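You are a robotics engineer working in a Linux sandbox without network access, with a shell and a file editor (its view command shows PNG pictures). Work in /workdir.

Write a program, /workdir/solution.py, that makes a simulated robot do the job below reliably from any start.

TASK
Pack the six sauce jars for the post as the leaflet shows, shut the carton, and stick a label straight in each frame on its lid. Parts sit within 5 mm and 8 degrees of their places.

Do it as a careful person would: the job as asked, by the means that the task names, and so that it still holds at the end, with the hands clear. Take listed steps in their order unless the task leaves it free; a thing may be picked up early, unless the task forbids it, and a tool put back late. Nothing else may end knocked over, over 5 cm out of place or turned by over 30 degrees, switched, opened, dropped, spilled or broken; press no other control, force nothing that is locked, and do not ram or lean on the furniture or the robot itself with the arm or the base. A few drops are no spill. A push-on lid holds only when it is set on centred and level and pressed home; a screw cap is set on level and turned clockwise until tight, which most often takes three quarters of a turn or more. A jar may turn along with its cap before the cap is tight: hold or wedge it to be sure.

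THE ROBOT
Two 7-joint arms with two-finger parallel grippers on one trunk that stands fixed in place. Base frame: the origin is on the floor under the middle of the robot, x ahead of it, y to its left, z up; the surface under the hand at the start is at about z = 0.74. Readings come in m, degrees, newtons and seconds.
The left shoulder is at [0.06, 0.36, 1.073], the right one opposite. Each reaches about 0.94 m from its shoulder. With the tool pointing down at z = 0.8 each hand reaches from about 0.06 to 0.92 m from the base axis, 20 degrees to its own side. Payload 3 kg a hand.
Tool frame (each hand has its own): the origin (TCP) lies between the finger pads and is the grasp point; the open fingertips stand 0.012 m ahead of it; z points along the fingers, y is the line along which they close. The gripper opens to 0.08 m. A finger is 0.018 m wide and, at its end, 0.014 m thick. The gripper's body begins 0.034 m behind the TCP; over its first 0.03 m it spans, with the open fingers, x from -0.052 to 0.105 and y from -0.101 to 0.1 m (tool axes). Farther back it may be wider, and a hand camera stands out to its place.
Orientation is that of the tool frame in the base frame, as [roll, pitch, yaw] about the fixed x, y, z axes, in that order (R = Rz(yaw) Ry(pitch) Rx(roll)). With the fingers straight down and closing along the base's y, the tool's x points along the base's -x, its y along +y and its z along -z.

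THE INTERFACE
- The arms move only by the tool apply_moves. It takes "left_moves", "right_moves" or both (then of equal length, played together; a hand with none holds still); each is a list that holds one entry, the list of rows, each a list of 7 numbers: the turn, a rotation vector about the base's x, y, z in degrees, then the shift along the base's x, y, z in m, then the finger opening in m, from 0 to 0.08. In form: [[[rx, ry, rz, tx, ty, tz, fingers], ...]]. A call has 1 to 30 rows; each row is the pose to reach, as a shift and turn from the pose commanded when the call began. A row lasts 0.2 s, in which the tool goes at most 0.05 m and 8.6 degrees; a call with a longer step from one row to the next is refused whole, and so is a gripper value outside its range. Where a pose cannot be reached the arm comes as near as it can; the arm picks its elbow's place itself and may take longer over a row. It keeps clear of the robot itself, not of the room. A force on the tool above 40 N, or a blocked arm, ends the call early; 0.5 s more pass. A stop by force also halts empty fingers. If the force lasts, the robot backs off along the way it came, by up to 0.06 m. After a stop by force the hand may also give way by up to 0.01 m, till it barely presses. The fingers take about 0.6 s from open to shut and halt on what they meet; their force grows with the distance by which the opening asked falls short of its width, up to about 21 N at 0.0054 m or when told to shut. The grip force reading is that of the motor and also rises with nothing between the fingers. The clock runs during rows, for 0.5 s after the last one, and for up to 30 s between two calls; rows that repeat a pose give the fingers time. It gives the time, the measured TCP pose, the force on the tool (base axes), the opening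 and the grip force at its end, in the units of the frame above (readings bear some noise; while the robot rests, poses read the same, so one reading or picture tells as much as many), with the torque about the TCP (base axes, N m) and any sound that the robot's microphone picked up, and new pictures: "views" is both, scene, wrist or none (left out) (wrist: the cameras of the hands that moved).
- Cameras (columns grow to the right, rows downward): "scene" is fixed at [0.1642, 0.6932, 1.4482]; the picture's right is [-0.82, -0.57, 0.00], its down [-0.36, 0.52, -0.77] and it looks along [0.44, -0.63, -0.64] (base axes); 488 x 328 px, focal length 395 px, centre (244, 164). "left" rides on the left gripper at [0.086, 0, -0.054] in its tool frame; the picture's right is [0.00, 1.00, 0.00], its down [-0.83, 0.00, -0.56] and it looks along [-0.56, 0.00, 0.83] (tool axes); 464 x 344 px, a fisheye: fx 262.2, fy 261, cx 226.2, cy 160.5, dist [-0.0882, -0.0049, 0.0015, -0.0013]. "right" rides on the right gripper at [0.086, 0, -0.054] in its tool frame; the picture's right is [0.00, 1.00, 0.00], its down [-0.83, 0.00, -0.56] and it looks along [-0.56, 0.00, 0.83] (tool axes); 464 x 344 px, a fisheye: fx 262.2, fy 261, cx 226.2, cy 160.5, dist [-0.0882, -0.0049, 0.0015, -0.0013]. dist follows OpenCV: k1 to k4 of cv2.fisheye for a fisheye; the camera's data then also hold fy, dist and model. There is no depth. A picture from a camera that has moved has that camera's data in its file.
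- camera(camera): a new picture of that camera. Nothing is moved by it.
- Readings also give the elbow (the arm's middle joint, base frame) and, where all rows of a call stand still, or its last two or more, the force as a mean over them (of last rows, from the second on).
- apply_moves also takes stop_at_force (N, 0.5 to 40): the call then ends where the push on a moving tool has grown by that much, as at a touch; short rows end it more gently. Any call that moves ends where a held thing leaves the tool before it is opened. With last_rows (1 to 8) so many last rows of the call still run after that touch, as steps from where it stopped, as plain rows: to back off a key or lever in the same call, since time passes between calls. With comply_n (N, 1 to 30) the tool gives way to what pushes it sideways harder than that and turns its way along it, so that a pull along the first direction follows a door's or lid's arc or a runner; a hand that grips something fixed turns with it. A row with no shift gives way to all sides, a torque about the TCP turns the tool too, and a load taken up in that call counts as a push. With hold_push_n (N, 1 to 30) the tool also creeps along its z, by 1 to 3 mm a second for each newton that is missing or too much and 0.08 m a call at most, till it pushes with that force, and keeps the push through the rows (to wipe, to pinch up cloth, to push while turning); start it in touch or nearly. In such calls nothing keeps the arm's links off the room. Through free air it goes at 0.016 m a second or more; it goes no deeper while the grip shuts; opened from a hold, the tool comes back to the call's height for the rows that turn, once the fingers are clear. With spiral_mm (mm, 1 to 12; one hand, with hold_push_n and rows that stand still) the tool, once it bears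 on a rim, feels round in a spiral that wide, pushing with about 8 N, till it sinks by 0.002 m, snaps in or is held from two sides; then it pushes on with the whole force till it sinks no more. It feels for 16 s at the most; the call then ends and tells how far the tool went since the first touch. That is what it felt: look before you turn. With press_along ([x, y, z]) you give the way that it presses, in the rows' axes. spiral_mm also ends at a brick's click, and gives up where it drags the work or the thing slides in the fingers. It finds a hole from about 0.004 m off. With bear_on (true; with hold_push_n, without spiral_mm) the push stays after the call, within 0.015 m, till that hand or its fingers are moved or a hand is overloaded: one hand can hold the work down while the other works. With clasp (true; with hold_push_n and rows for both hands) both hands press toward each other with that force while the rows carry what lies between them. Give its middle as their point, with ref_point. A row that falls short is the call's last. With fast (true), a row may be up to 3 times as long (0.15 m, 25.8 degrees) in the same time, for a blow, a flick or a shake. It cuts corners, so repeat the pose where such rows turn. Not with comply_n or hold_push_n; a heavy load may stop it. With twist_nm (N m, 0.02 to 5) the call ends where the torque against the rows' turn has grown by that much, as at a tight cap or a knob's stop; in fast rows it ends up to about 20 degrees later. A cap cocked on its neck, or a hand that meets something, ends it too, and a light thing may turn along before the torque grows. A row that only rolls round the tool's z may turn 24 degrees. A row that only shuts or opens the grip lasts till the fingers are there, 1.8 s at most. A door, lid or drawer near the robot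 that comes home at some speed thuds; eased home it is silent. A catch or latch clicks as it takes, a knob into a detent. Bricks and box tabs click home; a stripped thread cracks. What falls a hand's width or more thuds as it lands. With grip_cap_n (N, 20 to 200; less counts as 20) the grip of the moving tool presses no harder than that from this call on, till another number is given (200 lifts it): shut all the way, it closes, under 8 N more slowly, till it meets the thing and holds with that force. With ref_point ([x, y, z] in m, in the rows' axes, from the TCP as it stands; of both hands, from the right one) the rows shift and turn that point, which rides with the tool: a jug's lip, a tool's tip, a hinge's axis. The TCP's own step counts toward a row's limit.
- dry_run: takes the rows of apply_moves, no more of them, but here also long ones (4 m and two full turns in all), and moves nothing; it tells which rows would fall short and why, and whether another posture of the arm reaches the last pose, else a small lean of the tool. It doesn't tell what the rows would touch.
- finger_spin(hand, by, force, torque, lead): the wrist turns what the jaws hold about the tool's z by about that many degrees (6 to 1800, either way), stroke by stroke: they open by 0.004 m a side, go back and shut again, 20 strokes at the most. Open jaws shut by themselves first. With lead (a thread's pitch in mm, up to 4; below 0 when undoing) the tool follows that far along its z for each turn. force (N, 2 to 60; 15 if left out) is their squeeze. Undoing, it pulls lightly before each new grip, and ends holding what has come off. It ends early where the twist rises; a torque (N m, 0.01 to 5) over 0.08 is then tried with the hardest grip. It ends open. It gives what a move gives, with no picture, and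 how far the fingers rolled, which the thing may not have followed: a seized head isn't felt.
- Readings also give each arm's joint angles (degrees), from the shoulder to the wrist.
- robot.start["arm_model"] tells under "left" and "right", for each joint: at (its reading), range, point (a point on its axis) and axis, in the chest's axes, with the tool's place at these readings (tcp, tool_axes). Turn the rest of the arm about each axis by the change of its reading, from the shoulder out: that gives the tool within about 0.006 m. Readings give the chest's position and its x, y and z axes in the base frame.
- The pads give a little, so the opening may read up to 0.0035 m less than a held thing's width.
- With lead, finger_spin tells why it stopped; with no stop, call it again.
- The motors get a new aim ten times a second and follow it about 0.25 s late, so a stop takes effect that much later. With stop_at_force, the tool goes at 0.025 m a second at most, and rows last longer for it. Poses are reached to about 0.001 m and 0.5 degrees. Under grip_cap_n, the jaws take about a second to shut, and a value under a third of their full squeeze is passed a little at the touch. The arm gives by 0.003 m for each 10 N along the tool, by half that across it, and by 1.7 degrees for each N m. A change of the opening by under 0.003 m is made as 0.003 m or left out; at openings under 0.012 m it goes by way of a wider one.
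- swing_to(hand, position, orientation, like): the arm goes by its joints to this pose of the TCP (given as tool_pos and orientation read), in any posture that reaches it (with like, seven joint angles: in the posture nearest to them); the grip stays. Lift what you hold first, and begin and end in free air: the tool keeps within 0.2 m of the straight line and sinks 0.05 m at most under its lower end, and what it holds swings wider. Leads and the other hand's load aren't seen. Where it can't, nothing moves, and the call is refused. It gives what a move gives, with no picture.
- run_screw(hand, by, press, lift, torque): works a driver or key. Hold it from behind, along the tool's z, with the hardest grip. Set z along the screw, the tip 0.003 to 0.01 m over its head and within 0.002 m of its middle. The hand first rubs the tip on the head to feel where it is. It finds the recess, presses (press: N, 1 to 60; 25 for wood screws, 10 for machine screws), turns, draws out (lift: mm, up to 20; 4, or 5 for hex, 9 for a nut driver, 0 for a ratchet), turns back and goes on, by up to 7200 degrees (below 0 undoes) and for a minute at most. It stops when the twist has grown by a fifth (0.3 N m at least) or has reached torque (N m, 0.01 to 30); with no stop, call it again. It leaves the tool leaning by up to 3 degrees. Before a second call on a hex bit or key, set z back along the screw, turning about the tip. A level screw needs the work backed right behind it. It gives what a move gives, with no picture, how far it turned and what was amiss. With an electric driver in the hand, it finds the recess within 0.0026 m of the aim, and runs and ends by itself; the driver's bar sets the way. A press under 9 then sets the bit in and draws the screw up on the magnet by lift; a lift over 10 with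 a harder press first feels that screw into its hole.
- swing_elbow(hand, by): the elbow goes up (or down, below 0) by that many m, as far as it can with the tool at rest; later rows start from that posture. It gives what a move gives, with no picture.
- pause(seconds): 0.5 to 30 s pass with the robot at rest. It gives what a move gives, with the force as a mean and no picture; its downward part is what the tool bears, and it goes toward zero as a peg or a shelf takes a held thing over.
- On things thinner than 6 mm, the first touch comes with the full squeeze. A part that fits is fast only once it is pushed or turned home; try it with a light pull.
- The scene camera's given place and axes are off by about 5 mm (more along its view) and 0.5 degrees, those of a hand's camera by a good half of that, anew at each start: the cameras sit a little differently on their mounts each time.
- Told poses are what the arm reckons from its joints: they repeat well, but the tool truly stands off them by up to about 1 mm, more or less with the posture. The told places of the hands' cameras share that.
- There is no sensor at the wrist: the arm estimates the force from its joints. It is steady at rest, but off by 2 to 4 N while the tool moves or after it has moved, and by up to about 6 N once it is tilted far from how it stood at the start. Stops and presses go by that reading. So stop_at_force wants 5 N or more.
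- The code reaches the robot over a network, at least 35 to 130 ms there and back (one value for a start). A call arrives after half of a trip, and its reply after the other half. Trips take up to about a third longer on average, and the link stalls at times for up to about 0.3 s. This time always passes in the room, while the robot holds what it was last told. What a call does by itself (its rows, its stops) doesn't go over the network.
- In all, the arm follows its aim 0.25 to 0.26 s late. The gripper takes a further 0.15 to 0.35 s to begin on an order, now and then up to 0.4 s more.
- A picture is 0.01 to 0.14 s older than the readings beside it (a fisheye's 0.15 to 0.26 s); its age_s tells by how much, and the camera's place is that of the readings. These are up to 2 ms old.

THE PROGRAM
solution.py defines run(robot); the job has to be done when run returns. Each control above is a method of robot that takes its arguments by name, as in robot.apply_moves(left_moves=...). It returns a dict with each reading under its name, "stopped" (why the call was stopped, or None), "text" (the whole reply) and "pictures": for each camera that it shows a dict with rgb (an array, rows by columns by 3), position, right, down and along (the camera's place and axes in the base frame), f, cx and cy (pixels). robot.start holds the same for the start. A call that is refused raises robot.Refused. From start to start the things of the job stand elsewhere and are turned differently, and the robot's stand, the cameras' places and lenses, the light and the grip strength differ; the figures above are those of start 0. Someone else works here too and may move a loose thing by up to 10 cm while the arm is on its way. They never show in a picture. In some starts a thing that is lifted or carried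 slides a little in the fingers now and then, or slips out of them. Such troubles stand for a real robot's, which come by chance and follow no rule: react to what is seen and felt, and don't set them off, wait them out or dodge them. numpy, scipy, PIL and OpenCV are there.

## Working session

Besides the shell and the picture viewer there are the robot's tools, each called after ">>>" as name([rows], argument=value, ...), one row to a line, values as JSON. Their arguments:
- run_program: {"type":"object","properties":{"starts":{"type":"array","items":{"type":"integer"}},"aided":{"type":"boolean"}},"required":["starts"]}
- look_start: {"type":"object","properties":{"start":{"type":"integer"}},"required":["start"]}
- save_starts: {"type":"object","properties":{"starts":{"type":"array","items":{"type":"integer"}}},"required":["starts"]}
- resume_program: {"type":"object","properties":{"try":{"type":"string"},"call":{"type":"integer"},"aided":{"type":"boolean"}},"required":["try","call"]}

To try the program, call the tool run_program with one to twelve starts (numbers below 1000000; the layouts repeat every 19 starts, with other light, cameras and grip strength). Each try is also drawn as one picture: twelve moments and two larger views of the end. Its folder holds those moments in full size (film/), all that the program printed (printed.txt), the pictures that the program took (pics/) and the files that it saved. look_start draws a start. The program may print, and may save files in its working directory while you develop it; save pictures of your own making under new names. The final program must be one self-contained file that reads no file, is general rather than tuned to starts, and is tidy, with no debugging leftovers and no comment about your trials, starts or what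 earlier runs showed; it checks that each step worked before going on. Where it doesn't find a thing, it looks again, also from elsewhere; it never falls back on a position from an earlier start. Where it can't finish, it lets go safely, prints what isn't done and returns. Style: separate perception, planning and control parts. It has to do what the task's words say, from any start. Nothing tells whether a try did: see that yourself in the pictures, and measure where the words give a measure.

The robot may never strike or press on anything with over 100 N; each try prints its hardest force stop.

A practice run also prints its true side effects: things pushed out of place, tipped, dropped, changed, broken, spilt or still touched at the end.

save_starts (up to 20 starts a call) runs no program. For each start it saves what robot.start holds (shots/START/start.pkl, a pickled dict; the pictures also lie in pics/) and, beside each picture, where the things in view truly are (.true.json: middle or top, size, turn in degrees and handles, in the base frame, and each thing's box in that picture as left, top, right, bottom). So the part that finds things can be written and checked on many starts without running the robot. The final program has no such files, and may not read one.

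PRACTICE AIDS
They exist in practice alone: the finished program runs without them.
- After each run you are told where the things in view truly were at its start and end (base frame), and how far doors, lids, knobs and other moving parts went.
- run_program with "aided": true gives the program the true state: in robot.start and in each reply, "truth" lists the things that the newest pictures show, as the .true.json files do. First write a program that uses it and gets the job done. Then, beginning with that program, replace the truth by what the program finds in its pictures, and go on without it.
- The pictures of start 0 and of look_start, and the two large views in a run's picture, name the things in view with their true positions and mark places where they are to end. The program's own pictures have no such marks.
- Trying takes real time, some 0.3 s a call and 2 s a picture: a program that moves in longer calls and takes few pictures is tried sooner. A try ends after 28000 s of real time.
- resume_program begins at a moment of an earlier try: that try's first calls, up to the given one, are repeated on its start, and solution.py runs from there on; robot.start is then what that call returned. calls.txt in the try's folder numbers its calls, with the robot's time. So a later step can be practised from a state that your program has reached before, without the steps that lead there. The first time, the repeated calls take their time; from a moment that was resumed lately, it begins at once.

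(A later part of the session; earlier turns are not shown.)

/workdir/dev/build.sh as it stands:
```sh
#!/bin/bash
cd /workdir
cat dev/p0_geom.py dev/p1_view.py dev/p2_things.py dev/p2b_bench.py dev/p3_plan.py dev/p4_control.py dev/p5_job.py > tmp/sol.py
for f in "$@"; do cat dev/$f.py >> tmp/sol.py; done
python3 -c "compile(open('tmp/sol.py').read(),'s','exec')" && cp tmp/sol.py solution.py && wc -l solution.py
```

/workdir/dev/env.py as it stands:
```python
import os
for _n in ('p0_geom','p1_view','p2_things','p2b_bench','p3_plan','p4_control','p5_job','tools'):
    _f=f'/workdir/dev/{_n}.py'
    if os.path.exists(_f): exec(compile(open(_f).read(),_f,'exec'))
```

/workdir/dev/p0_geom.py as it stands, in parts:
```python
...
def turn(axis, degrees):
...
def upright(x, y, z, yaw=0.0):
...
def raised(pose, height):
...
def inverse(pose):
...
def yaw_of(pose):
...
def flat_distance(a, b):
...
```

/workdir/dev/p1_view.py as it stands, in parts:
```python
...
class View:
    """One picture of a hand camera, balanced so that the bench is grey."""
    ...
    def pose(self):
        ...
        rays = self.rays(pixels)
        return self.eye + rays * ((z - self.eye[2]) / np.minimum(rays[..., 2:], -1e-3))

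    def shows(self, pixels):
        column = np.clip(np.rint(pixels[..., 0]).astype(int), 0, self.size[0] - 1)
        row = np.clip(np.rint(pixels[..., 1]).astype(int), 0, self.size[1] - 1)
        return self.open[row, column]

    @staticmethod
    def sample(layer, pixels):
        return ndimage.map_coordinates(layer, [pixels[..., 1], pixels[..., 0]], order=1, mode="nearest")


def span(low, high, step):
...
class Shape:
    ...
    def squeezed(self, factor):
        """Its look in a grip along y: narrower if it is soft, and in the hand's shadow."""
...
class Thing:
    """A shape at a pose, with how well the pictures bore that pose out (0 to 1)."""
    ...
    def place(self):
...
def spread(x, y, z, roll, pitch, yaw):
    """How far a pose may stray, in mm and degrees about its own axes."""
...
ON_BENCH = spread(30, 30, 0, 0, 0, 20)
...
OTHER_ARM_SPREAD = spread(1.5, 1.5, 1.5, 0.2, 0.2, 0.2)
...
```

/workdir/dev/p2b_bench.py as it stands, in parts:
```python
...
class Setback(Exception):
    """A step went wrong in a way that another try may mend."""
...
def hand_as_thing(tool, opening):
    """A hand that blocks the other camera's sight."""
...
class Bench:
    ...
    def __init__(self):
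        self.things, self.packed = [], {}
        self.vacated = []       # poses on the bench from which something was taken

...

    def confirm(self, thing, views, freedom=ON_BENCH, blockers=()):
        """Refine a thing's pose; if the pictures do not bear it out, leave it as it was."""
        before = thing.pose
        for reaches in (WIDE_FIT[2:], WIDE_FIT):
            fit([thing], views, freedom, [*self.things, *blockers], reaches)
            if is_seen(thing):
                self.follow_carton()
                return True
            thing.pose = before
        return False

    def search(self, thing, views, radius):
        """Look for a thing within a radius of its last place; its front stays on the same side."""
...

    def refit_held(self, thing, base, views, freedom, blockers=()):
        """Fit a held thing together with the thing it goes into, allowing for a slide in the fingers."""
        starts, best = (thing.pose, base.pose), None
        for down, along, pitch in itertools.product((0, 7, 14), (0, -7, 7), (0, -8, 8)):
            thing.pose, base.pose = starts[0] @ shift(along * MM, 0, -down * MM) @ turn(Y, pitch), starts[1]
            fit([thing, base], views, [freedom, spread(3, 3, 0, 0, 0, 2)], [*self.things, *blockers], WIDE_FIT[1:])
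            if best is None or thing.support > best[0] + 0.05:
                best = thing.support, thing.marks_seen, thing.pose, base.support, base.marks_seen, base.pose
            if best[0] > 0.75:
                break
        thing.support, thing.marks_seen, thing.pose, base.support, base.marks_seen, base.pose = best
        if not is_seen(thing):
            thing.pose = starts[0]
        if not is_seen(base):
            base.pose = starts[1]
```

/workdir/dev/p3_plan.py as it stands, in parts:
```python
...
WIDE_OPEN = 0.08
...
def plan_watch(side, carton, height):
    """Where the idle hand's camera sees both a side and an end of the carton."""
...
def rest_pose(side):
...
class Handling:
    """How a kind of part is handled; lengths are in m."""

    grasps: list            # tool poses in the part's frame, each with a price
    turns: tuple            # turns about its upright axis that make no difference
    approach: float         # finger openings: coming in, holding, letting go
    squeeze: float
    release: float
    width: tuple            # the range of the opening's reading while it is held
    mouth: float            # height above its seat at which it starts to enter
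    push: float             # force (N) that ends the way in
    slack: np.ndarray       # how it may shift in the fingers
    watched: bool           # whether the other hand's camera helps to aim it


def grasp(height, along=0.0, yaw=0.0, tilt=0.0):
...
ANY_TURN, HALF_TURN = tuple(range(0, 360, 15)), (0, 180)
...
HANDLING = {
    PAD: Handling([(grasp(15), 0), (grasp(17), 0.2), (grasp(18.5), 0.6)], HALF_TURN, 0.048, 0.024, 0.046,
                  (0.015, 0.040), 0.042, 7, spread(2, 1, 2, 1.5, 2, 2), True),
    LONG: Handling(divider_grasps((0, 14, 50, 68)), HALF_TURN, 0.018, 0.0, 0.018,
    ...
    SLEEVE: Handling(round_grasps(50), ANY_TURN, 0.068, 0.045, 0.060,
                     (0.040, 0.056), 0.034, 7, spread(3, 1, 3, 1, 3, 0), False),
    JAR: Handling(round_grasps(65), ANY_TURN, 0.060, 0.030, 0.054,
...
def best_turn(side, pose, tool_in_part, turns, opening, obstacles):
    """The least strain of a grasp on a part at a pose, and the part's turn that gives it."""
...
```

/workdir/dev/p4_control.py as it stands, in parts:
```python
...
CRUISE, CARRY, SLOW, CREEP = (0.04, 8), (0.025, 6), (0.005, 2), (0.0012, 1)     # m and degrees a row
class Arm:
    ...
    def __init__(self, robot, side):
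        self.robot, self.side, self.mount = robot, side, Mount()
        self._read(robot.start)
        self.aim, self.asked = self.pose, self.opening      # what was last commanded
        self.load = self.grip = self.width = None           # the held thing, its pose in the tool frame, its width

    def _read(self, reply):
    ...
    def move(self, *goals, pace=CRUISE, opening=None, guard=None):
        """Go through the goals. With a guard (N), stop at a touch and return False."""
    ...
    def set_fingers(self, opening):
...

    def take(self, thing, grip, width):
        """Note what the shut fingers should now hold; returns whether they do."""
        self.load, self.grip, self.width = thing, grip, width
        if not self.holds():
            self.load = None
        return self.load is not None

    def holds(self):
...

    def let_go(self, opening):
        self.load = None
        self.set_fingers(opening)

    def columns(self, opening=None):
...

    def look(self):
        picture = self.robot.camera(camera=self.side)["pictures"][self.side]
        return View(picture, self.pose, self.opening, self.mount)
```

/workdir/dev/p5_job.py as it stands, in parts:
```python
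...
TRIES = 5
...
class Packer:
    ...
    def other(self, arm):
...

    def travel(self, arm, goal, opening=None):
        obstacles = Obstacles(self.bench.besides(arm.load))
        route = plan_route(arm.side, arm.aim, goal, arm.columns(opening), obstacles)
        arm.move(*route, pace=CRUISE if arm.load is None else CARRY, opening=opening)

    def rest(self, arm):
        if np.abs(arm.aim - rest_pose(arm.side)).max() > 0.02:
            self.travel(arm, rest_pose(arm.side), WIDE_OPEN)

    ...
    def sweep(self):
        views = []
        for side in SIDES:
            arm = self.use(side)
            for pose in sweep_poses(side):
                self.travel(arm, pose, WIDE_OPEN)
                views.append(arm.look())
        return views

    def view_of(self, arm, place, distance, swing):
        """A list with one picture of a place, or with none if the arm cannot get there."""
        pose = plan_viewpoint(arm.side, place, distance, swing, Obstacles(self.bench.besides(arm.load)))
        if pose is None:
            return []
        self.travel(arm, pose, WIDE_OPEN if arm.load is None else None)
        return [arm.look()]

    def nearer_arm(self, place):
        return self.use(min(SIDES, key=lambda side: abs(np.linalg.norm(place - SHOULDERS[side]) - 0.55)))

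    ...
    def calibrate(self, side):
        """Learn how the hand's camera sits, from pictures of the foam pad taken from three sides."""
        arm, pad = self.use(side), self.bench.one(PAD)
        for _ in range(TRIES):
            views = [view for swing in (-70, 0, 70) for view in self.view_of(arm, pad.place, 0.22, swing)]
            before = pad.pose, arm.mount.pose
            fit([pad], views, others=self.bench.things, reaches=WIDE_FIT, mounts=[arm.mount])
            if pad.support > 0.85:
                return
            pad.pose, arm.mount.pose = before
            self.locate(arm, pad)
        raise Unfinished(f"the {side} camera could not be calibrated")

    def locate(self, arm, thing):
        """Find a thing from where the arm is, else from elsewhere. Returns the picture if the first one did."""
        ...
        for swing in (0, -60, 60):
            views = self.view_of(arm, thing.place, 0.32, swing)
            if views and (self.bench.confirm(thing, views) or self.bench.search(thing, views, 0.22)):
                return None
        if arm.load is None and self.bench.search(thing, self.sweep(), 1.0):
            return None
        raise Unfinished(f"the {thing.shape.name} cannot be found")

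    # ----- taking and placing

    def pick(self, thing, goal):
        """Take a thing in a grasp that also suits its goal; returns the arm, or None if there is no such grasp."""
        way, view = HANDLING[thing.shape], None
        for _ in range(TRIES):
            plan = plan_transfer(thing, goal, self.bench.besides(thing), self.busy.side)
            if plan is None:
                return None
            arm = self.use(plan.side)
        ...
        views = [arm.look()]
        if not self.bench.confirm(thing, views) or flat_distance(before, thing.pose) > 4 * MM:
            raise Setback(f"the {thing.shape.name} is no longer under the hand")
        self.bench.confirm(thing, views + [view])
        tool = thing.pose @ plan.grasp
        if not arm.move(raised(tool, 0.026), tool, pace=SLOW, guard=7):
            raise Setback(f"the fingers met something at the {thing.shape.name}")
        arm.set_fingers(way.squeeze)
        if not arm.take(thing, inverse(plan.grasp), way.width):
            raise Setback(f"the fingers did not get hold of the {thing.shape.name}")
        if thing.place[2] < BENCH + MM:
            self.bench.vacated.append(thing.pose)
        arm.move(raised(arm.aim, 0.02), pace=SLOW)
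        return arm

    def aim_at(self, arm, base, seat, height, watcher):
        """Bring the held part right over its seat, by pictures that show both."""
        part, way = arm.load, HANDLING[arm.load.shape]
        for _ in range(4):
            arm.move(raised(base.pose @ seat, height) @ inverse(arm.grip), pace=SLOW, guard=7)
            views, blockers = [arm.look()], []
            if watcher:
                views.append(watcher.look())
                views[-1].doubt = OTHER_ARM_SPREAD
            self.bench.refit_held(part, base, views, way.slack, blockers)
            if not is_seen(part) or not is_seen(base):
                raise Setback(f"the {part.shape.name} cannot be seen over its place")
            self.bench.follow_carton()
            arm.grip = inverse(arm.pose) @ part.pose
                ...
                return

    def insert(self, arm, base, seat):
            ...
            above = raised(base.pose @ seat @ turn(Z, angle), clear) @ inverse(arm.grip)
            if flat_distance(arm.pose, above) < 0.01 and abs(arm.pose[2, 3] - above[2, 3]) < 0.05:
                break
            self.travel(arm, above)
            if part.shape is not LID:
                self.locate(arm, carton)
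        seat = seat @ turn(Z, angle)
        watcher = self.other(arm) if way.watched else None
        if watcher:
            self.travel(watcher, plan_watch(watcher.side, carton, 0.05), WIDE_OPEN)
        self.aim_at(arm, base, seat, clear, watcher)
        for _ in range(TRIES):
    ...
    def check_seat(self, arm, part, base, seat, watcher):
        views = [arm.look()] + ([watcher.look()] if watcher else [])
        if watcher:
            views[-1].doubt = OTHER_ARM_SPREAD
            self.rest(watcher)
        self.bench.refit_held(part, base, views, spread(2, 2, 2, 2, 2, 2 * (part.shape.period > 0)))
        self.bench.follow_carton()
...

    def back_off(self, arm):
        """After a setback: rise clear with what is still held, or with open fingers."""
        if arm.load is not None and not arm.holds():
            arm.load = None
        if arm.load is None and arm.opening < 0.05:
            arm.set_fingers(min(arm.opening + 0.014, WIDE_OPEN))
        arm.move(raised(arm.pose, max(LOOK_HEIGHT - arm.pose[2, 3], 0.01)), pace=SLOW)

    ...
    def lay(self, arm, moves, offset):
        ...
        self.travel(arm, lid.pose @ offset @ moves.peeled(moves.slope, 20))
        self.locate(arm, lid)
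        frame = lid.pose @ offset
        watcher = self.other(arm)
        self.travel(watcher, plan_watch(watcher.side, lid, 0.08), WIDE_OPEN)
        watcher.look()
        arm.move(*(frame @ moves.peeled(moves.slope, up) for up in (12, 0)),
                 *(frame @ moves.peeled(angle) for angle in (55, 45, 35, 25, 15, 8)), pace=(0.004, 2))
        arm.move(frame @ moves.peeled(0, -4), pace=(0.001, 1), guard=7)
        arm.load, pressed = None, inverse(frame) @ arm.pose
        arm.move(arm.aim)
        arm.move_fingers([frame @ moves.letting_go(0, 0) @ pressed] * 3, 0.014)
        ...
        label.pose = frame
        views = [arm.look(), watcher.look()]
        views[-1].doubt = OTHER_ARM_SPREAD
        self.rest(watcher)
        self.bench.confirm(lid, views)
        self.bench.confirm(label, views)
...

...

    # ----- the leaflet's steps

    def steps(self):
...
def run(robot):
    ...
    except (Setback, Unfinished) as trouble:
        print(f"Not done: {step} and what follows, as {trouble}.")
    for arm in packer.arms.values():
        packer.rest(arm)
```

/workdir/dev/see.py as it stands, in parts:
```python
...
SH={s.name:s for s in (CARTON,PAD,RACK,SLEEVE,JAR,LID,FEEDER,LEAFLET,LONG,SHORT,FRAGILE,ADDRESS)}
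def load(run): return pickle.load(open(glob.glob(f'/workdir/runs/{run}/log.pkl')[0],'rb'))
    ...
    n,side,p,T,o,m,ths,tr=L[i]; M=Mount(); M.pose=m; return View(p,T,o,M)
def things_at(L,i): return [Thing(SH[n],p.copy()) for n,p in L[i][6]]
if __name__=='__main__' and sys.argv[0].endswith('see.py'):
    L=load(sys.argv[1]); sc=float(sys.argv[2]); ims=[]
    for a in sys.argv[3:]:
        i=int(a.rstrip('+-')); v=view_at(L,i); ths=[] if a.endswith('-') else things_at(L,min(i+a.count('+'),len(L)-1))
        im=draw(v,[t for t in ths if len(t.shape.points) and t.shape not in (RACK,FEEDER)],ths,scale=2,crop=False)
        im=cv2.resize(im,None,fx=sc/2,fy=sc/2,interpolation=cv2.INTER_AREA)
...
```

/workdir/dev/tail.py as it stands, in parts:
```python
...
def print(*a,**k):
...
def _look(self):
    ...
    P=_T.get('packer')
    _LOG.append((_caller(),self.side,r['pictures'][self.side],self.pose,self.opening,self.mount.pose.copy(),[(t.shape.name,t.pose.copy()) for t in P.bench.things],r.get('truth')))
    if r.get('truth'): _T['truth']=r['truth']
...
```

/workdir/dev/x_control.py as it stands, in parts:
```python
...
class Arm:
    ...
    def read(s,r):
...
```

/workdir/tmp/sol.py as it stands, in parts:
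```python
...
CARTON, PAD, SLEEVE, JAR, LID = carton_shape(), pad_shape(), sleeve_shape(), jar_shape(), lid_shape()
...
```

View /workdir/start0/pics/000_scene.png

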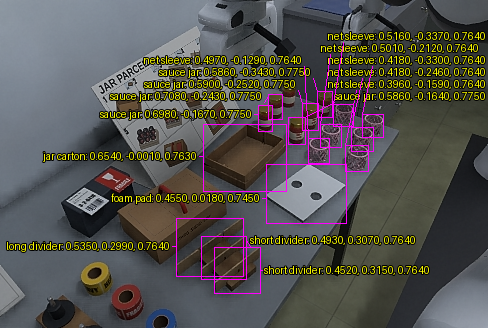

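```bash
cd /workdir; ls runs | tail -30; ls runs/013_start5; cat dev/sv.py; tail -40 runs/013_start5/trace.txt | cut -c1-220
```

```text
003_start0
004_start0
005_start0
006_start0
007_start0
008_start0
009_start1
009_start8
010_start0
010_start10
010_start11
010_start12
010_start13
010_start2
010_start3
010_start4
010_start5
010_start6
010_start7
010_start9
011_start14
011_start15
011_start16
011_start17
011_start18
012_start0
013_start0
013_start1
013_start13
013_start5
calls.txt
film
film.png
log.pkl
pics
printed.txt
solution.py
exec(open("/workdir/dev/env.py").read())
np.set_printoptions(legacy='1.25',suppress=True,precision=3)
def survey(s):
    f=sorted(glob.glob(f'/workdir/runs/0[01][019]_start{s}/log.pkl'))[-1]
    M={'left':Mount(),'right':Mount()}
    return [View(p,T,o,M[side]) for n,side,p,T,o in pickle.load(open(f,'rb'))]
def truth(s):
    out={}
    for f in glob.glob(f'/workdir/shots/{s}/pics/*.true.json'):
        j=json.load(open(f))
        if isinstance(j,dict): j=j.get('things')
        for t in j or []:
            m=t['centre']
            L=out.setdefault(t['name'],[])
            if not any(np.linalg.norm(np.array(m)-a[0])<0.01 for a in L): L.append((np.array(m),t['yaw']))
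    return outtail: cannot open 'runs/013_start5/trace.txt' for reading: No such file or directory
```

```bash
cd /workdir; python3 - <<'EOF'
import re
def sub(f,a,b,n=1):
    s=open(f).read(); assert s.count(a)>=1,(f,a); 
    if n==1: assert s.count(a)==1,(f,a,s.count(a))
    open(f,'w').write(s.replace(a,b))
B='dev/p2b_bench.py'; P='dev/p3_plan.py'; C='dev/p4_control.py'; J='dev/p5_job.py'
sub(B,"freedom=ON_BENCH, blockers=()):","freedom=ON_BENCH):")
sub(B,"[*self.things, *blockers]","self.things",2)
sub(B,"views, freedom, blockers=()):","views, freedom):")
sub(P,"""    watched: bool           # whether the other hand's camera helps to aim it
""","""    watched: bool           # whether the other hand's camera helps to aim it
    soft: tuple = (0, 1)    # if it is soft: its free width between the fingers, and its whole width
""")
sub(P,"""[(grasp(15), 0), (grasp(17), 0.2), (grasp(18.5), 0.6)], HALF_TURN, 0.048, 0.024, 0.046,
                  (0.015, 0.040), 0.042, 7, spread(2, 1, 2, 1.5, 2, 2), True),""",
"""[(grasp(14), 0), (grasp(15), 0.15), (grasp(16), 0.6)], HALF_TURN, 0.048, 0.021, 0.046,
                  (0.015, 0.040), 0.042, 7, spread(2, 1, 2, 1.5, 2, 2), True, (0.034, 0.120)),""")
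sub(P,"spread(3, 1, 3, 1, 3, 0), False),","spread(3, 1, 3, 1, 3, 0), False, (0.053, 0.053)),")
sub(C,"""    def take(self, thing, grip, width):
        \"\"\"Note what the shut fingers should now hold; returns whether they do.\"\"\"
        self.load, self.grip, self.width = thing, grip, width
        if not self.holds():
            self.load = None
        return self.load is not None
""","""    def take(self, thing, grip, width, soft=(0, 1)):
        \"\"\"Note what the shut fingers should now hold; returns whether they do.\"\"\"
        self.width = width
        if self.holds():
            self.load, self.grip, self.source = thing, grip, thing.pose
            thing.look = thing.shape.squeezed(1 - max(soft[0] - self.opening, 0) / soft[1])
        return self.load is not None
""")
sub(C,"""    def let_go(self, opening):
        self.load = None
        self.set_fingers(opening)
""","""    def unload(self):
        self.load.look, self.load = self.load.shape, None

    def let_go(self, opening):
        self.unload()
        self.set_fingers(opening)
""")
sub(C,"""        self.load = self.grip = self.width = None           # the held thing, its pose in the tool frame, its width
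""","""        self.load = self.grip = None                        # the held thing and its pose in the tool frame
        self.width = self.source = None                     # how wide it reads, and where it was taken
""")
sub(C,"""    def look(self):
        picture = self.robot.camera(camera=self.side)["pictures"][self.side]
        return View(picture, self.pose, self.opening, self.mount)
""","""    def look(self):
        picture = self.robot.camera(camera=self.side)["pictures"][self.side]
        return View(picture, self.pose, self.opening, self.mount)

    def watch(self, worker):
        \"\"\"A picture of what the other arm is doing.\"\"\"
        view = self.look()
        view.doubt, view.in_the_way = OTHER_ARM_SPREAD, [hand_as_thing(worker.pose, worker.opening)]
        return view
""")
sub(J,"""    def travel(self, arm, goal, opening=None):
        obstacles""","""    def travel(self, arm, goal, opening=WIDE_OPEN):
        \"\"\"Go by a clear way; empty fingers take the given opening.\"\"\"
        opening = opening if arm.load is None else None
        obstacles""")
sub(J,"rest_pose(arm.side), WIDE_OPEN)","rest_pose(arm.side))")
sub(J,"self.travel(arm, pose, WIDE_OPEN)\n","self.travel(arm, pose)\n")
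sub(J,"self.travel(arm, pose, WIDE_OPEN if arm.load is None else None)","self.travel(arm, pose)")
sub(J,"inverse(plan.grasp), way.width):","inverse(plan.grasp), way.width, way.soft):")
sub(J,"""            views, blockers = [arm.look()], []
            if watcher:
                views.append(watcher.look())
                views[-1].doubt = OTHER_ARM_SPREAD
            self.bench.refit_held(part, base, views, way.slack, blockers)
""","""            self.bench.refit_held(part, base, self.views(arm, watcher), way.slack)
""")
sub(J,"""    def nearer_arm(self, place):""","""    @staticmethod
    def views(arm, watcher):
        return [arm.look()] + ([watcher.watch(arm)] if watcher else [])

    def nearer_arm(self, place):""")
sub(J,"""            self.travel(arm, above)
            if part.shape is not LID:
                self.locate(arm, carton)
        seat = seat @ turn(Z, angle)
        watcher = self.other(arm) if way.watched else None
        if watcher:
            self.travel(watcher, plan_watch(watcher.side, carton, 0.05), WIDE_OPEN)
""","""            self.travel(arm, above)
            watcher = self.locate_under(arm, carton, way.watched)
        seat = seat @ turn(Z, angle)
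""")
sub(J,"""        for _ in range(TRIES):
            cost, angle = best_turn(""","""        found = False
        for _ in range(TRIES):
            cost, angle = best_turn(""")
sub(J,"""            if flat_distance(arm.pose, above) < 0.01 and abs(arm.pose[2, 3] - above[2, 3]) < 0.05:
                break
""","""            if found and flat_distance(arm.pose, above) < 0.01:
                break
            found = True
""")
sub(J,"""    # ----- taking and placing
""","""    def locate_under(self, arm, thing, watched):
        \"\"\"Find the thing over which an arm holds its load. Returns the other arm if that is left watching.\"\"\"
        helper = self.other(arm)
        for watcher in ([helper] if watched else [None, helper]):
            if watcher:
                self.travel(watcher, plan_watch(watcher.side, thing, 0.05))
            views = self.views(arm, watcher)
            if self.bench.confirm(thing, views) or self.bench.search(thing, views, 0.15):
                return watcher
        self.rest(arm)
        self.locate(helper, thing)
        self.rest(helper)
        raise Setback(f"the {thing.shape.name} was hidden or has been moved")

    # ----- taking and placing
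""")
sub(J,"""        views = [arm.look()] + ([watcher.look()] if watcher else [])
        if watcher:
            views[-1].doubt = OTHER_ARM_SPREAD
            self.rest(watcher)
        self.bench.refit_held(part, base, views,""","""        self.bench.refit_held(part, base, self.views(arm, watcher),""")
sub(J,"""        if arm.load is not None and not arm.holds():
            arm.load = None
""","""        if arm.load is not None and not arm.holds():
            lost = arm.load
            arm.unload()
            lost.pose = upright(*lost.place[:2], arm.source[2, 3], yaw_of(lost.pose))
""")
sub(J,"""        self.locate(arm, lid)
        frame = lid.pose @ offset
        watcher = self.other(arm)
        self.travel(watcher, plan_watch(watcher.side, lid, 0.08), WIDE_OPEN)
        watcher.look()
""","""        watcher = self.locate_under(arm, lid, True)
        frame = lid.pose @ offset
""")
sub(J,"""        arm.load, pressed = None, inverse(frame) @ arm.pose
""","""        pressed = inverse(frame) @ arm.pose
        arm.unload()
""")
sub(J,"""        views = [arm.look(), watcher.look()]
        views[-1].doubt = OTHER_ARM_SPREAD
        self.rest(watcher)
""","""        views = self.views(arm, watcher)
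""")
sub(J,"""        print(f"Not done: {step} and what follows, as {trouble}.")
    for arm in packer.arms.values():
        packer.rest(arm)
""","""        print(f"Not done: {step} and what follows, as {trouble}.")
    packer.withdraw()
""")
sub(J,"""    # ----- the leaflet's steps
""","""    def withdraw(self):
        \"\"\"Set down whatever is still held, and take both hands clear.\"\"\"
        for arm in (self.other(self.busy), self.busy):
            try:
                if arm.load is not None and arm.holds():
                    tool = arm.source @ inverse(arm.grip)
                    self.travel(arm, raised(tool, 0.04))
                    arm.move(raised(tool, -0.002), pace=SLOW, guard=7)
                    arm.let_go(min(arm.opening + 0.014, WIDE_OPEN))
                self.back_off(arm)
                self.rest(arm)
            except Setback as setback:
                print(f"The {arm.side} hand could not withdraw, as {setback}.")

    # ----- the leaflet's steps
""")
sub('dev/see.py',"def things_at(L,i): return [Thing(SH[n],p.copy()) for n,p in L[i][6]]","""def things_at(L,i):
    out=[]
    for n,p,*f in L[i][6]:
        out.append(Thing(SH[n],p.copy()))
        if f and f[0]: out[-1].look=SH[n].squeezed(f[0])
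    return out""")
sub('dev/tail.py',"[(t.shape.name,t.pose.copy()) for t in P.bench.things]","[(t.shape.name,t.pose.copy(),None if t.look is t.shape else np.abs(t.look.points[:,1]).max()/np.abs(t.shape.points[:,1]).max()) for t in P.bench.things]")
EOF
dev/build.sh tail
```

```text
1645 solution.py
```

>>> run_program(starts=[0,1,5,13], aided=true)

```text
start 0: the program ran to its end; ended at 186 s after 104 calls; force stops 0; side effects: none; picture: runs/014_start0/film.png
truly, at the start (base frame, m): jar carton middle [0.654, -0.001, 0.763], turned -90.0 degrees; foam pad middle [0.455, 0.018, 0.745], turned -100.0 degrees; long divider middle [0.535, 0.299, 0.764], turned -101.0 degrees; short divider middle [0.493, 0.307, 0.764], turned -101.0 degrees; short divider middle [0.452, 0.315, 0.764], turned -101.0 degrees; net sleeve middle [0.396, -0.159, 0.764], turned 85.0 degrees; sauce jar middle [0.586, -0.164, 0.775], turned -130.0 degrees; net sleeve middle [0.418, -0.246, 0.764], turned 107.0 degrees; sauce jar middle [0.59, -0.252, 0.775], turned -111.0 degrees; net sleeve middle [0.418, -0.33, 0.764], turned 124.0 degrees; sauce jar middle [0.586, -0.343, 0.775], turned -97.0 degrees; net sleeve middle [0.497, -0.129, 0.764], turned 118.0 degrees; sauce jar middle [0.698, -0.167, 0.775], turned -67.0 degrees; net sleeve middle [0.501, -0.212, 0.764], turned 170.0 degrees; sauce jar middle [0.708, -0.243, 0.775], turned -36.0 degrees; net sleeve middle [0.516, -0.337, 0.764], turned -172.0 degrees
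truly, at the end (base frame, m): jar carton middle [0.654, -0.002, 0.763], turned -90.0 degrees; foam pad middle [0.456, 0.017, 0.745], turned -100.0 degrees; long divider middle [0.535, 0.299, 0.764], turned -101.0 degrees; short divider middle [0.493, 0.307, 0.764], turned -101.0 degrees; short divider middle [0.452, 0.315, 0.764], turned -101.0 degrees; net sleeve middle [0.396, -0.159, 0.764], turned 85.0 degrees; sauce jar middle [0.586, -0.164, 0.775], turned -130.0 degrees; net sleeve middle [0.418, -0.246, 0.764], turned 107.0 degrees; sauce jar middle [0.59, -0.252, 0.775], turned -111.0 degrees; net sleeve middle [0.418, -0.33, 0.764], turned 124.0 degrees; sauce jar middle [0.586, -0.343, 0.775], turned -97.0 degrees; net sleeve middle [0.497, -0.129, 0.764], turned 118.0 degrees; sauce jar middle [0.698, -0.167, 0.775], turned -67.0 degrees; net sleeve middle [0.501, -0.212, 0.764], turned 170.0 degrees; sauce jar middle [0.708, -0.243, 0.775], turned -36.0 degrees; net sleeve middle [0.516, -0.337, 0.764], turned -172.0 degrees
Trying again: the foam pad cannot be seen over its place.
Trying again: the foam pad cannot be seen over its place.
Trying again: the foam pad cannot be seen over its place.
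Trying again: the foam pad cannot be seen over its place.
Trying again: the foam pad cannot be seen over its place.
Not done: the foam pad and what follows, as the foam pad could not be put in its place.
cpu 26.10018371

start 1: the program ran to its end; ended at 164 s after 86 calls; force stops 0; side effects: none; picture: runs/014_start1/film.png
truly, at the start (base frame, m): jar carton middle [0.665, -0.011, 0.763], turned -1.0 degrees; foam pad middle [0.472, -0.018, 0.745], turned 100.0 degrees; long divider middle [0.555, 0.204, 0.764], turned -87.0 degrees; short divider middle [0.513, 0.202, 0.764], turned -87.0 degrees; short divider middle [0.471, 0.2, 0.764], turned -87.0 degrees; net sleeve middle [0.477, -0.163, 0.764], turned 79.0 degrees; sauce jar middle [0.648, -0.286, 0.775], turned -92.0 degrees; net sleeve middle [0.446, -0.24, 0.764], turned -178.0 degrees; sauce jar middle [0.752, -0.244, 0.775], turned 94.0 degrees; net sleeve middle [0.464, -0.327, 0.764], turned 129.0 degrees; sauce jar middle [0.656, -0.366, 0.775], turned -43.0 degrees; net sleeve middle [0.737, -0.135, 0.764], turned 167.0 degrees; sauce jar middle [0.651, -0.212, 0.775], turned 140.0 degrees; net sleeve middle [0.568, -0.251, 0.764], turned 180.0 degrees; sauce jar middle [0.867, -0.311, 0.775], turned 71.0 degrees; net sleeve middle [0.548, -0.339, 0.764], turned 172.0 degrees
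truly, at the end (base frame, m): jar carton middle [0.665, -0.011, 0.763], turned -1.0 degrees; foam pad middle [0.472, -0.017, 0.745], turned 100.0 degrees; long divider middle [0.555, 0.204, 0.764], turned -87.0 degrees; short divider middle [0.513, 0.202, 0.764], turned -87.0 degrees; short divider middle [0.471, 0.2, 0.764], turned -87.0 degrees; net sleeve middle [0.477, -0.163, 0.764], turned 79.0 degrees; sauce jar middle [0.648, -0.286, 0.775], turned -92.0 degrees; net sleeve middle [0.446, -0.24, 0.764], turned -178.0 degrees; sauce jar middle [0.752, -0.244, 0.775], turned 94.0 degrees; net sleeve middle [0.464, -0.327, 0.764], turned 129.0 degrees; sauce jar middle [0.656, -0.366, 0.775], turned -43.0 degrees; net sleeve middle [0.737, -0.135, 0.764], turned 167.0 degrees; sauce jar middle [0.651, -0.212, 0.775], turned 140.0 degrees; net sleeve middle [0.568, -0.251, 0.764], turned 180.0 degrees; sauce jar middle [0.867, -0.311, 0.775], turned 71.0 degrees; net sleeve middle [0.548, -0.339, 0.764], turned 172.0 degrees
Trying again: the foam pad cannot be seen over its place.
Trying again: the foam pad cannot be seen over its place.
Trying again: the foam pad cannot be seen over its place.
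Trying again: the foam pad cannot be seen over its place.
Trying again: the foam pad cannot be seen over its place.
Not done: the foam pad and what follows, as the foam pad could not be put in its place.
cpu 19.499735441

start 5: the program ran to its end; ended at 171 s after 86 calls; force stops 0; side effects: none; picture: runs/014_start5/film.png
truly, at the start (base frame, m): jar carton middle [0.56, 0.106, 0.763], turned -89.0 degrees; foam pad middle [0.403, 0.077, 0.745], turned -95.0 degrees; long divider middle [0.385, 0.38, 0.764], turned -90.0 degrees; short divider middle [0.343, 0.38, 0.764], turned -90.0 degrees; short divider middle [0.301, 0.38, 0.764], turned -90.0 degrees; net sleeve middle [0.29, -0.066, 0.764], turned 90.0 degrees; sauce jar middle [0.538, -0.063, 0.775], turned -95.0 degrees; net sleeve middle [0.315, -0.142, 0.764], turned 88.0 degrees; sauce jar middle [0.496, -0.188, 0.775], turned -88.0 degrees; net sleeve middle [0.259, -0.228, 0.764], turned -28.0 degrees; sauce jar middle [0.486, -0.266, 0.775], turned -64.0 degrees; net sleeve middle [0.407, -0.224, 0.764], turned -82.0 degrees; sauce jar middle [0.618, -0.051, 0.775], turned -83.0 degrees; net sleeve middle [0.405, -0.124, 0.764], turned 136.0 degrees; sauce jar middle [0.59, -0.17, 0.775], turned 97.0 degrees; net sleeve middle [0.672, -0.235, 0.764], turned 52.0 degrees
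truly, at the end (base frame, m): jar carton middle [0.56, 0.106, 0.763], turned -89.0 degrees; foam pad middle [0.403, 0.077, 0.745], turned -95.0 degrees; long divider middle [0.385, 0.38, 0.764], turned -90.0 degrees; short divider middle [0.343, 0.38, 0.764], turned -90.0 degrees; short divider middle [0.301, 0.38, 0.764], turned -90.0 degrees; net sleeve middle [0.29, -0.066, 0.764], turned 90.0 degrees; sauce jar middle [0.538, -0.063, 0.775], turned -95.0 degrees; net sleeve middle [0.315, -0.142, 0.764], turned 88.0 degrees; sauce jar middle [0.496, -0.188, 0.775], turned -88.0 degrees; net sleeve middle [0.259, -0.228, 0.764], turned -28.0 degrees; sauce jar middle [0.486, -0.266, 0.775], turned -64.0 degrees; net sleeve middle [0.407, -0.224, 0.764], turned -82.0 degrees; sauce jar middle [0.618, -0.051, 0.775], turned -83.0 degrees; net sleeve middle [0.405, -0.124, 0.764], turned 136.0 degrees; sauce jar middle [0.59, -0.17, 0.775], turned 97.0 degrees; net sleeve middle [0.672, -0.235, 0.764], turned 52.0 degrees
Trying again: the foam pad cannot be seen over its place.
Trying again: the foam pad cannot be seen over its place.
Trying again: the foam pad cannot be seen over its place.
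Trying again: the foam pad cannot be seen over its place.
Trying again: the foam pad cannot be seen over its place.
Not done: the foam pad and what follows, as the foam pad could not be put in its place.
cpu 18.721707026

start 13: the program ran to its end; ended at 163 s after 86 calls; force stops 0; side effects: none; picture: runs/014_start13/film.png
truly, at the start (base frame, m): jar carton middle [0.626, 0.053, 0.763], turned -95.0 degrees; foam pad middle [0.428, 0.075, 0.745], turned -100.0 degrees; long divider middle [0.44, 0.285, 0.764], turned -100.0 degrees; short divider middle [0.399, 0.292, 0.764], turned -100.0 degrees; short divider middle [0.357, 0.299, 0.764], turned -100.0 degrees; net sleeve middle [0.375, -0.087, 0.764], turned 94.0 degrees; sauce jar middle [0.548, -0.115, 0.775], turned -140.0 degrees; net sleeve middle [0.36, -0.169, 0.764], turned -153.0 degrees; sauce jar middle [0.547, -0.196, 0.775], turned -117.0 degrees; net sleeve middle [0.368, -0.28, 0.764], turned 124.0 degrees; sauce jar middle [0.585, -0.269, 0.775], turned 169.0 degrees; net sleeve middle [0.465, -0.11, 0.764], turned -8.0 degrees; sauce jar middle [0.661, -0.098, 0.775], turned -65.0 degrees; net sleeve middle [0.454, -0.197, 0.764], turned 155.0 degrees; sauce jar middle [0.695, -0.218, 0.775], turned -77.0 degrees; net sleeve middle [0.713, -0.292, 0.764], turned 6.0 degrees
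truly, at the end (base frame, m): jar carton middle [0.626, 0.053, 0.763], turned -95.0 degrees; foam pad middle [0.428, 0.075, 0.745], turned -100.0 degrees; long divider middle [0.44, 0.285, 0.764], turned -100.0 degrees; short divider middle [0.399, 0.292, 0.764], turned -100.0 degrees; short divider middle [0.357, 0.299, 0.764], turned -100.0 degrees; net sleeve middle [0.375, -0.087, 0.764], turned 94.0 degrees; sauce jar middle [0.548, -0.115, 0.775], turned -140.0 degrees; net sleeve middle [0.36, -0.169, 0.764], turned -153.0 degrees; sauce jar middle [0.547, -0.196, 0.775], turned -117.0 degrees; net sleeve middle [0.368, -0.28, 0.764], turned 124.0 degrees; sauce jar middle [0.585, -0.269, 0.775], turned 169.0 degrees; net sleeve middle [0.465, -0.11, 0.764], turned -8.0 degrees; sauce jar middle [0.661, -0.098, 0.775], turned -65.0 degrees; net sleeve middle [0.454, -0.197, 0.764], turned 155.0 degrees; sauce jar middle [0.695, -0.218, 0.775], turned -77.0 degrees; net sleeve middle [0.713, -0.292, 0.764], turned 6.0 degrees
Trying again: the foam pad cannot be seen over its place.
Trying again: the foam pad cannot be seen over its place.
Trying again: the foam pad cannot be seen over its place.
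Trying again: the foam pad cannot be seen over its place.
Trying again: the foam pad cannot be seen over its place.
Not done: the foam pad and what follows, as the foam pad could not be put in its place.
cpu 19.230840786
```

```bash
cd /workdir; grep -n "Step: the foam" -A 42 runs/014_start5/trace.txt | cut -c1-200; python3 dev/see.py 014_start5 2 14 15 16 17 && echo ok
```

```text
54:Step: the foam pad.
55-  #28 t65.0 l move<travel<pick n20 [402.2 77.8 864.9 | -179.8 0.1 85.2] e[-0.5, 0.1, -0.1] F[-0.1, -1.0, 1.0] op0.048 gf0.1 el[0.15, 0.3, 1.38] 
56-  #29 PIC 12 l locate<pick<pack
57-    confirm foam pad -> True sup 1.00/96 [403.0 77.6 740.0 | -0.0 -0.0 85.1] moved [-0.0 -0.3 0.0 | -0.0 0.0 -0.0] TRUE-est [-0.0, -0.6, -0.0] yaw -0.1
58-  #30 t67.4 l move<pick<pack n8 [402.9 77.4 782.3 | 179.9 -0.2 85.3] e[-0.1, -0.2, -0.7] F[0.1, 0.0, 1.3] op0.048 gf0.1 el[0.21, 0.26, 1.34] 
59-  #31 PIC 13 l pick<pack<steps
60-    confirm foam pad -> True sup 1.00/71 [402.6 77.5 740.0 | 0.0 0.0 -94.9] moved [0.1 -0.4 0.0 | 0.0 0.0 0.0] TRUE-est [0.4, -0.5, -0.0] yaw -0.1
61-    confirm foam pad -> True sup 1.00/167 [402.8 77.6 740.0 | 0.0 0.0 -94.8] moved [-0.1 0.2 0.0 | 0.0 -0.0 0.0] TRUE-est [0.2, -0.6, -0.0] yaw -0.2
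62-  #32 t70.0 l move<pick<pack n9 [402.8 77.4 755.5 | 179.9 -0.2 85.3] e[-0.0, -0.2, 0.5] F[0.0, -0.1, 1.2] op0.048 gf0.1 el[0.23, 0.24, 1.33] 
63-  #33 t72.3 l move_fingers<set_fingers<pick n2 [402.8 77.5 755.5 | 179.9 -0.2 85.3] e[-0.0, -0.0, 0.3] F[-0.2, 0.0, 1.1] op0.0227 gf12.5 el[0.23, 0.24, 1.33] 
64-  #34 t74.3 l move<pick<pack n7 [402.8 77.8 774.8 | 179.9 -0.2 85.3] e[-0.0, 0.3, -0.5] F[-0.4, -0.7, 0.1] op0.0224 gf11.4 el[0.22, 0.25, 1.34] 
65-  #35 t77.5 l move<travel<insert n13 [560.6 104.7 833.2 | -179.7 0.1 91.3] e[-0.1, 0.1, 0.2] F[-1.0, -1.1, 0.7] op0.0231 gf9.6 el[0.25, 0.28, 1.33] 
66-  #36 t81.4 r move<travel<locate_under n16 [408.0 -55.1 992.6 | -179.8 21.0 -133.6] e[-0.4, 0.2, 0.1] F[-0.6, 0.2, -1.5] op0.0801 gf0.0 el[-0.05, -0.24, 1.36] 
67-  #37 PIC 14 l views<locate_under<insert
68-  #38 PIC 15 r watch<views<locate_under
69-    confirm carton -> True sup 0.78/143 [560.0 106.4 740.0 | 0.0 0.0 -88.5] moved [-1.8 -0.6 -0.0 | 0.0 -0.0 0.1] TRUE-est [0.0, -0.4, 0.0] yaw -0.5
70-  #39 t83.0 l move<aim_at<insert n3 [559.9 106.1 832.9 | -179.7 0.1 91.3] e[-0.1, -0.3, -0.1] F[-0.7, -1.8, 1.0] op0.0231 gf9.5 el[0.25, 0.28, 1.33] 
71-  #40 PIC 16 l views<aim_at<insert
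72-  #41 PIC 17 r watch<views<aim_at
73-    refit_held foam pad -> None sup 0.48/102 [559.8 106.1 817.9 | -0.3 -0.1 -88.7] moved [0.0 0.0 0.0 | 0.0 0.0 0.0] TRUE-est [0.2, -0.1, -4.9] yaw -0.3
74-    refit_held carton -> None sup 0.77/145 [559.8 106.2 740.0 | 0.0 0.0 -88.7] TRUE-est [0.2, -0.2, 0.0] yaw -0.3
75-Trying again: the foam pad cannot be seen over its place.
76-  #42 t86.8 l move<back_off<pack n9 [560.1 106.1 865.3 | -179.7 0.1 91.3] e[0.2, 0.0, 0.3] F[-1.2, -1.8, 0.7] op0.0231 gf10.0 el[0.23, 0.29, 1.34] 
77-  #43 t90.7 r move<travel<rest n16 [420.0 -460.1 1040.1 | -179.9 0.2 -179.8] e[0.0, -0.1, 0.1] F[-0.1, -0.1, -1.6] op0.0801 gf0.1 el[0.02, -0.22, 1.37] 
78-  #44 t92.5 l move<travel<insert n6 [560.2 105.9 833.0 | 179.9 -0.1 91.3] e[0.4, -0.3, -0.0] F[0.1, -1.4, 1.6] op0.0231 gf9.0 el[0.25, 0.28, 1.33] 
79-  #45 t96.3 r move<travel<locate_under n16 [407.1 -53.4 992.6 | -180.0 21.0 -133.7] e[-0.2, 0.1, 0.1] F[-1.7, 0.5, -1.9] op0.0801 gf0.2 el[-0.05, -0.23, 1.36] 
80-  #46 PIC 18 l views<locate_under<insert
81-  #47 PIC 19 r watch<views<locate_under
82-    confirm carton -> True sup 0.77/146 [559.9 106.2 740.0 | 0.0 -0.0 -88.6] moved [-0.0 0.1 -0.0 | 0.0 -0.0 0.1] TRUE-est [0.1, -0.2, 0.0] yaw -0.4
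83-  #48 t97.9 l move<aim_at<insert n3 [560.1 106.1 832.9 | 179.9 -0.1 91.3] e[0.2, -0.1, -0.1] F[0.2, -0.9, 1.5] op0.0231 gf9.2 el[0.25, 0.28, 1.33] 
84-  #49 PIC 20 l views<aim_at<insert
85-  #50 PIC 21 r watch<views<aim_at
86-    refit_held foam pad -> None sup 0.49/102 [560.1 106.1 817.9 | 0.1 0.1 -88.7] moved [0.0 0.0 0.0 | 0.0 0.0 0.0] TRUE-est [-0.1, -0.1, -4.9] yaw -0.3
87-    refit_held carton -> None sup 0.81/144 [559.6 106.3 740.0 | 0.0 -0.0 -88.6] TRUE-est [0.4, -0.3, 0.0] yaw -0.4
88-Trying again: the foam pad cannot be seen over its place.
89-  #51 t101.9 l move<back_off<pack n9 [559.8 106.4 865.1 | 179.9 -0.1 91.3] e[-0.3, 0.3, 0.1] F[-0.5, -0.5, 1.2] op0.0231 gf9.1 el[0.23, 0.29, 1.34] 
90-  #52 t105.8 r move<travel<rest n16 [419.7 -460.1 1039.6 | -180.0 0.0 -180.0] e[-0.3, -0.1, -0.4] F[-0.6, 0.0, -0.7] op0.0801 gf0.1 el[0.02, -0.22, 1.37] 
91-  #53 t107.6 l move<travel<insert n6 [559.9 106.4 832.8 | 179.9 -0.1 91.3] e[0.3, 0.1, -0.2] F[-0.2, -1.2, 0.9] op0.0231 gf9.2 el[0.25, 0.28, 1.33] 
92-  #54 t111.6 r move<travel<locate_under n16 [407.5 -53.9 992.4 | 179.9 20.7 -133.4] e[0.1, -0.3, -0.1] F[0.0, -0.2, -0.3] op0.0801 gf0.0 el[-0.04, -0.24, 1.36] 
93-  #55 PIC 22 l views<locate_under<insert
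94-  #56 PIC 23 r watch<views<locate_under
95-    confirm carton -> True sup 0.73/147 [559.6 106.4 740.0 | 0.0 -0.0 -88.6] moved [-0.0 -0.0 -0.0 | 0.0 -0.0 -0.1] TRUE-est [0.4, -0.4, 0.0] yaw -0.4
96-  #57 t113.2 l move<aim_at<insert n3 [559.6 106.5 833.0 | 179.9 -0.1 91.3] e[-0.0, 0.1, 0.0] F[-0.2, -1.0, 0.4] op0.0231 gf9.5 el[0.25, 0.28, 1.33] 
ok
```

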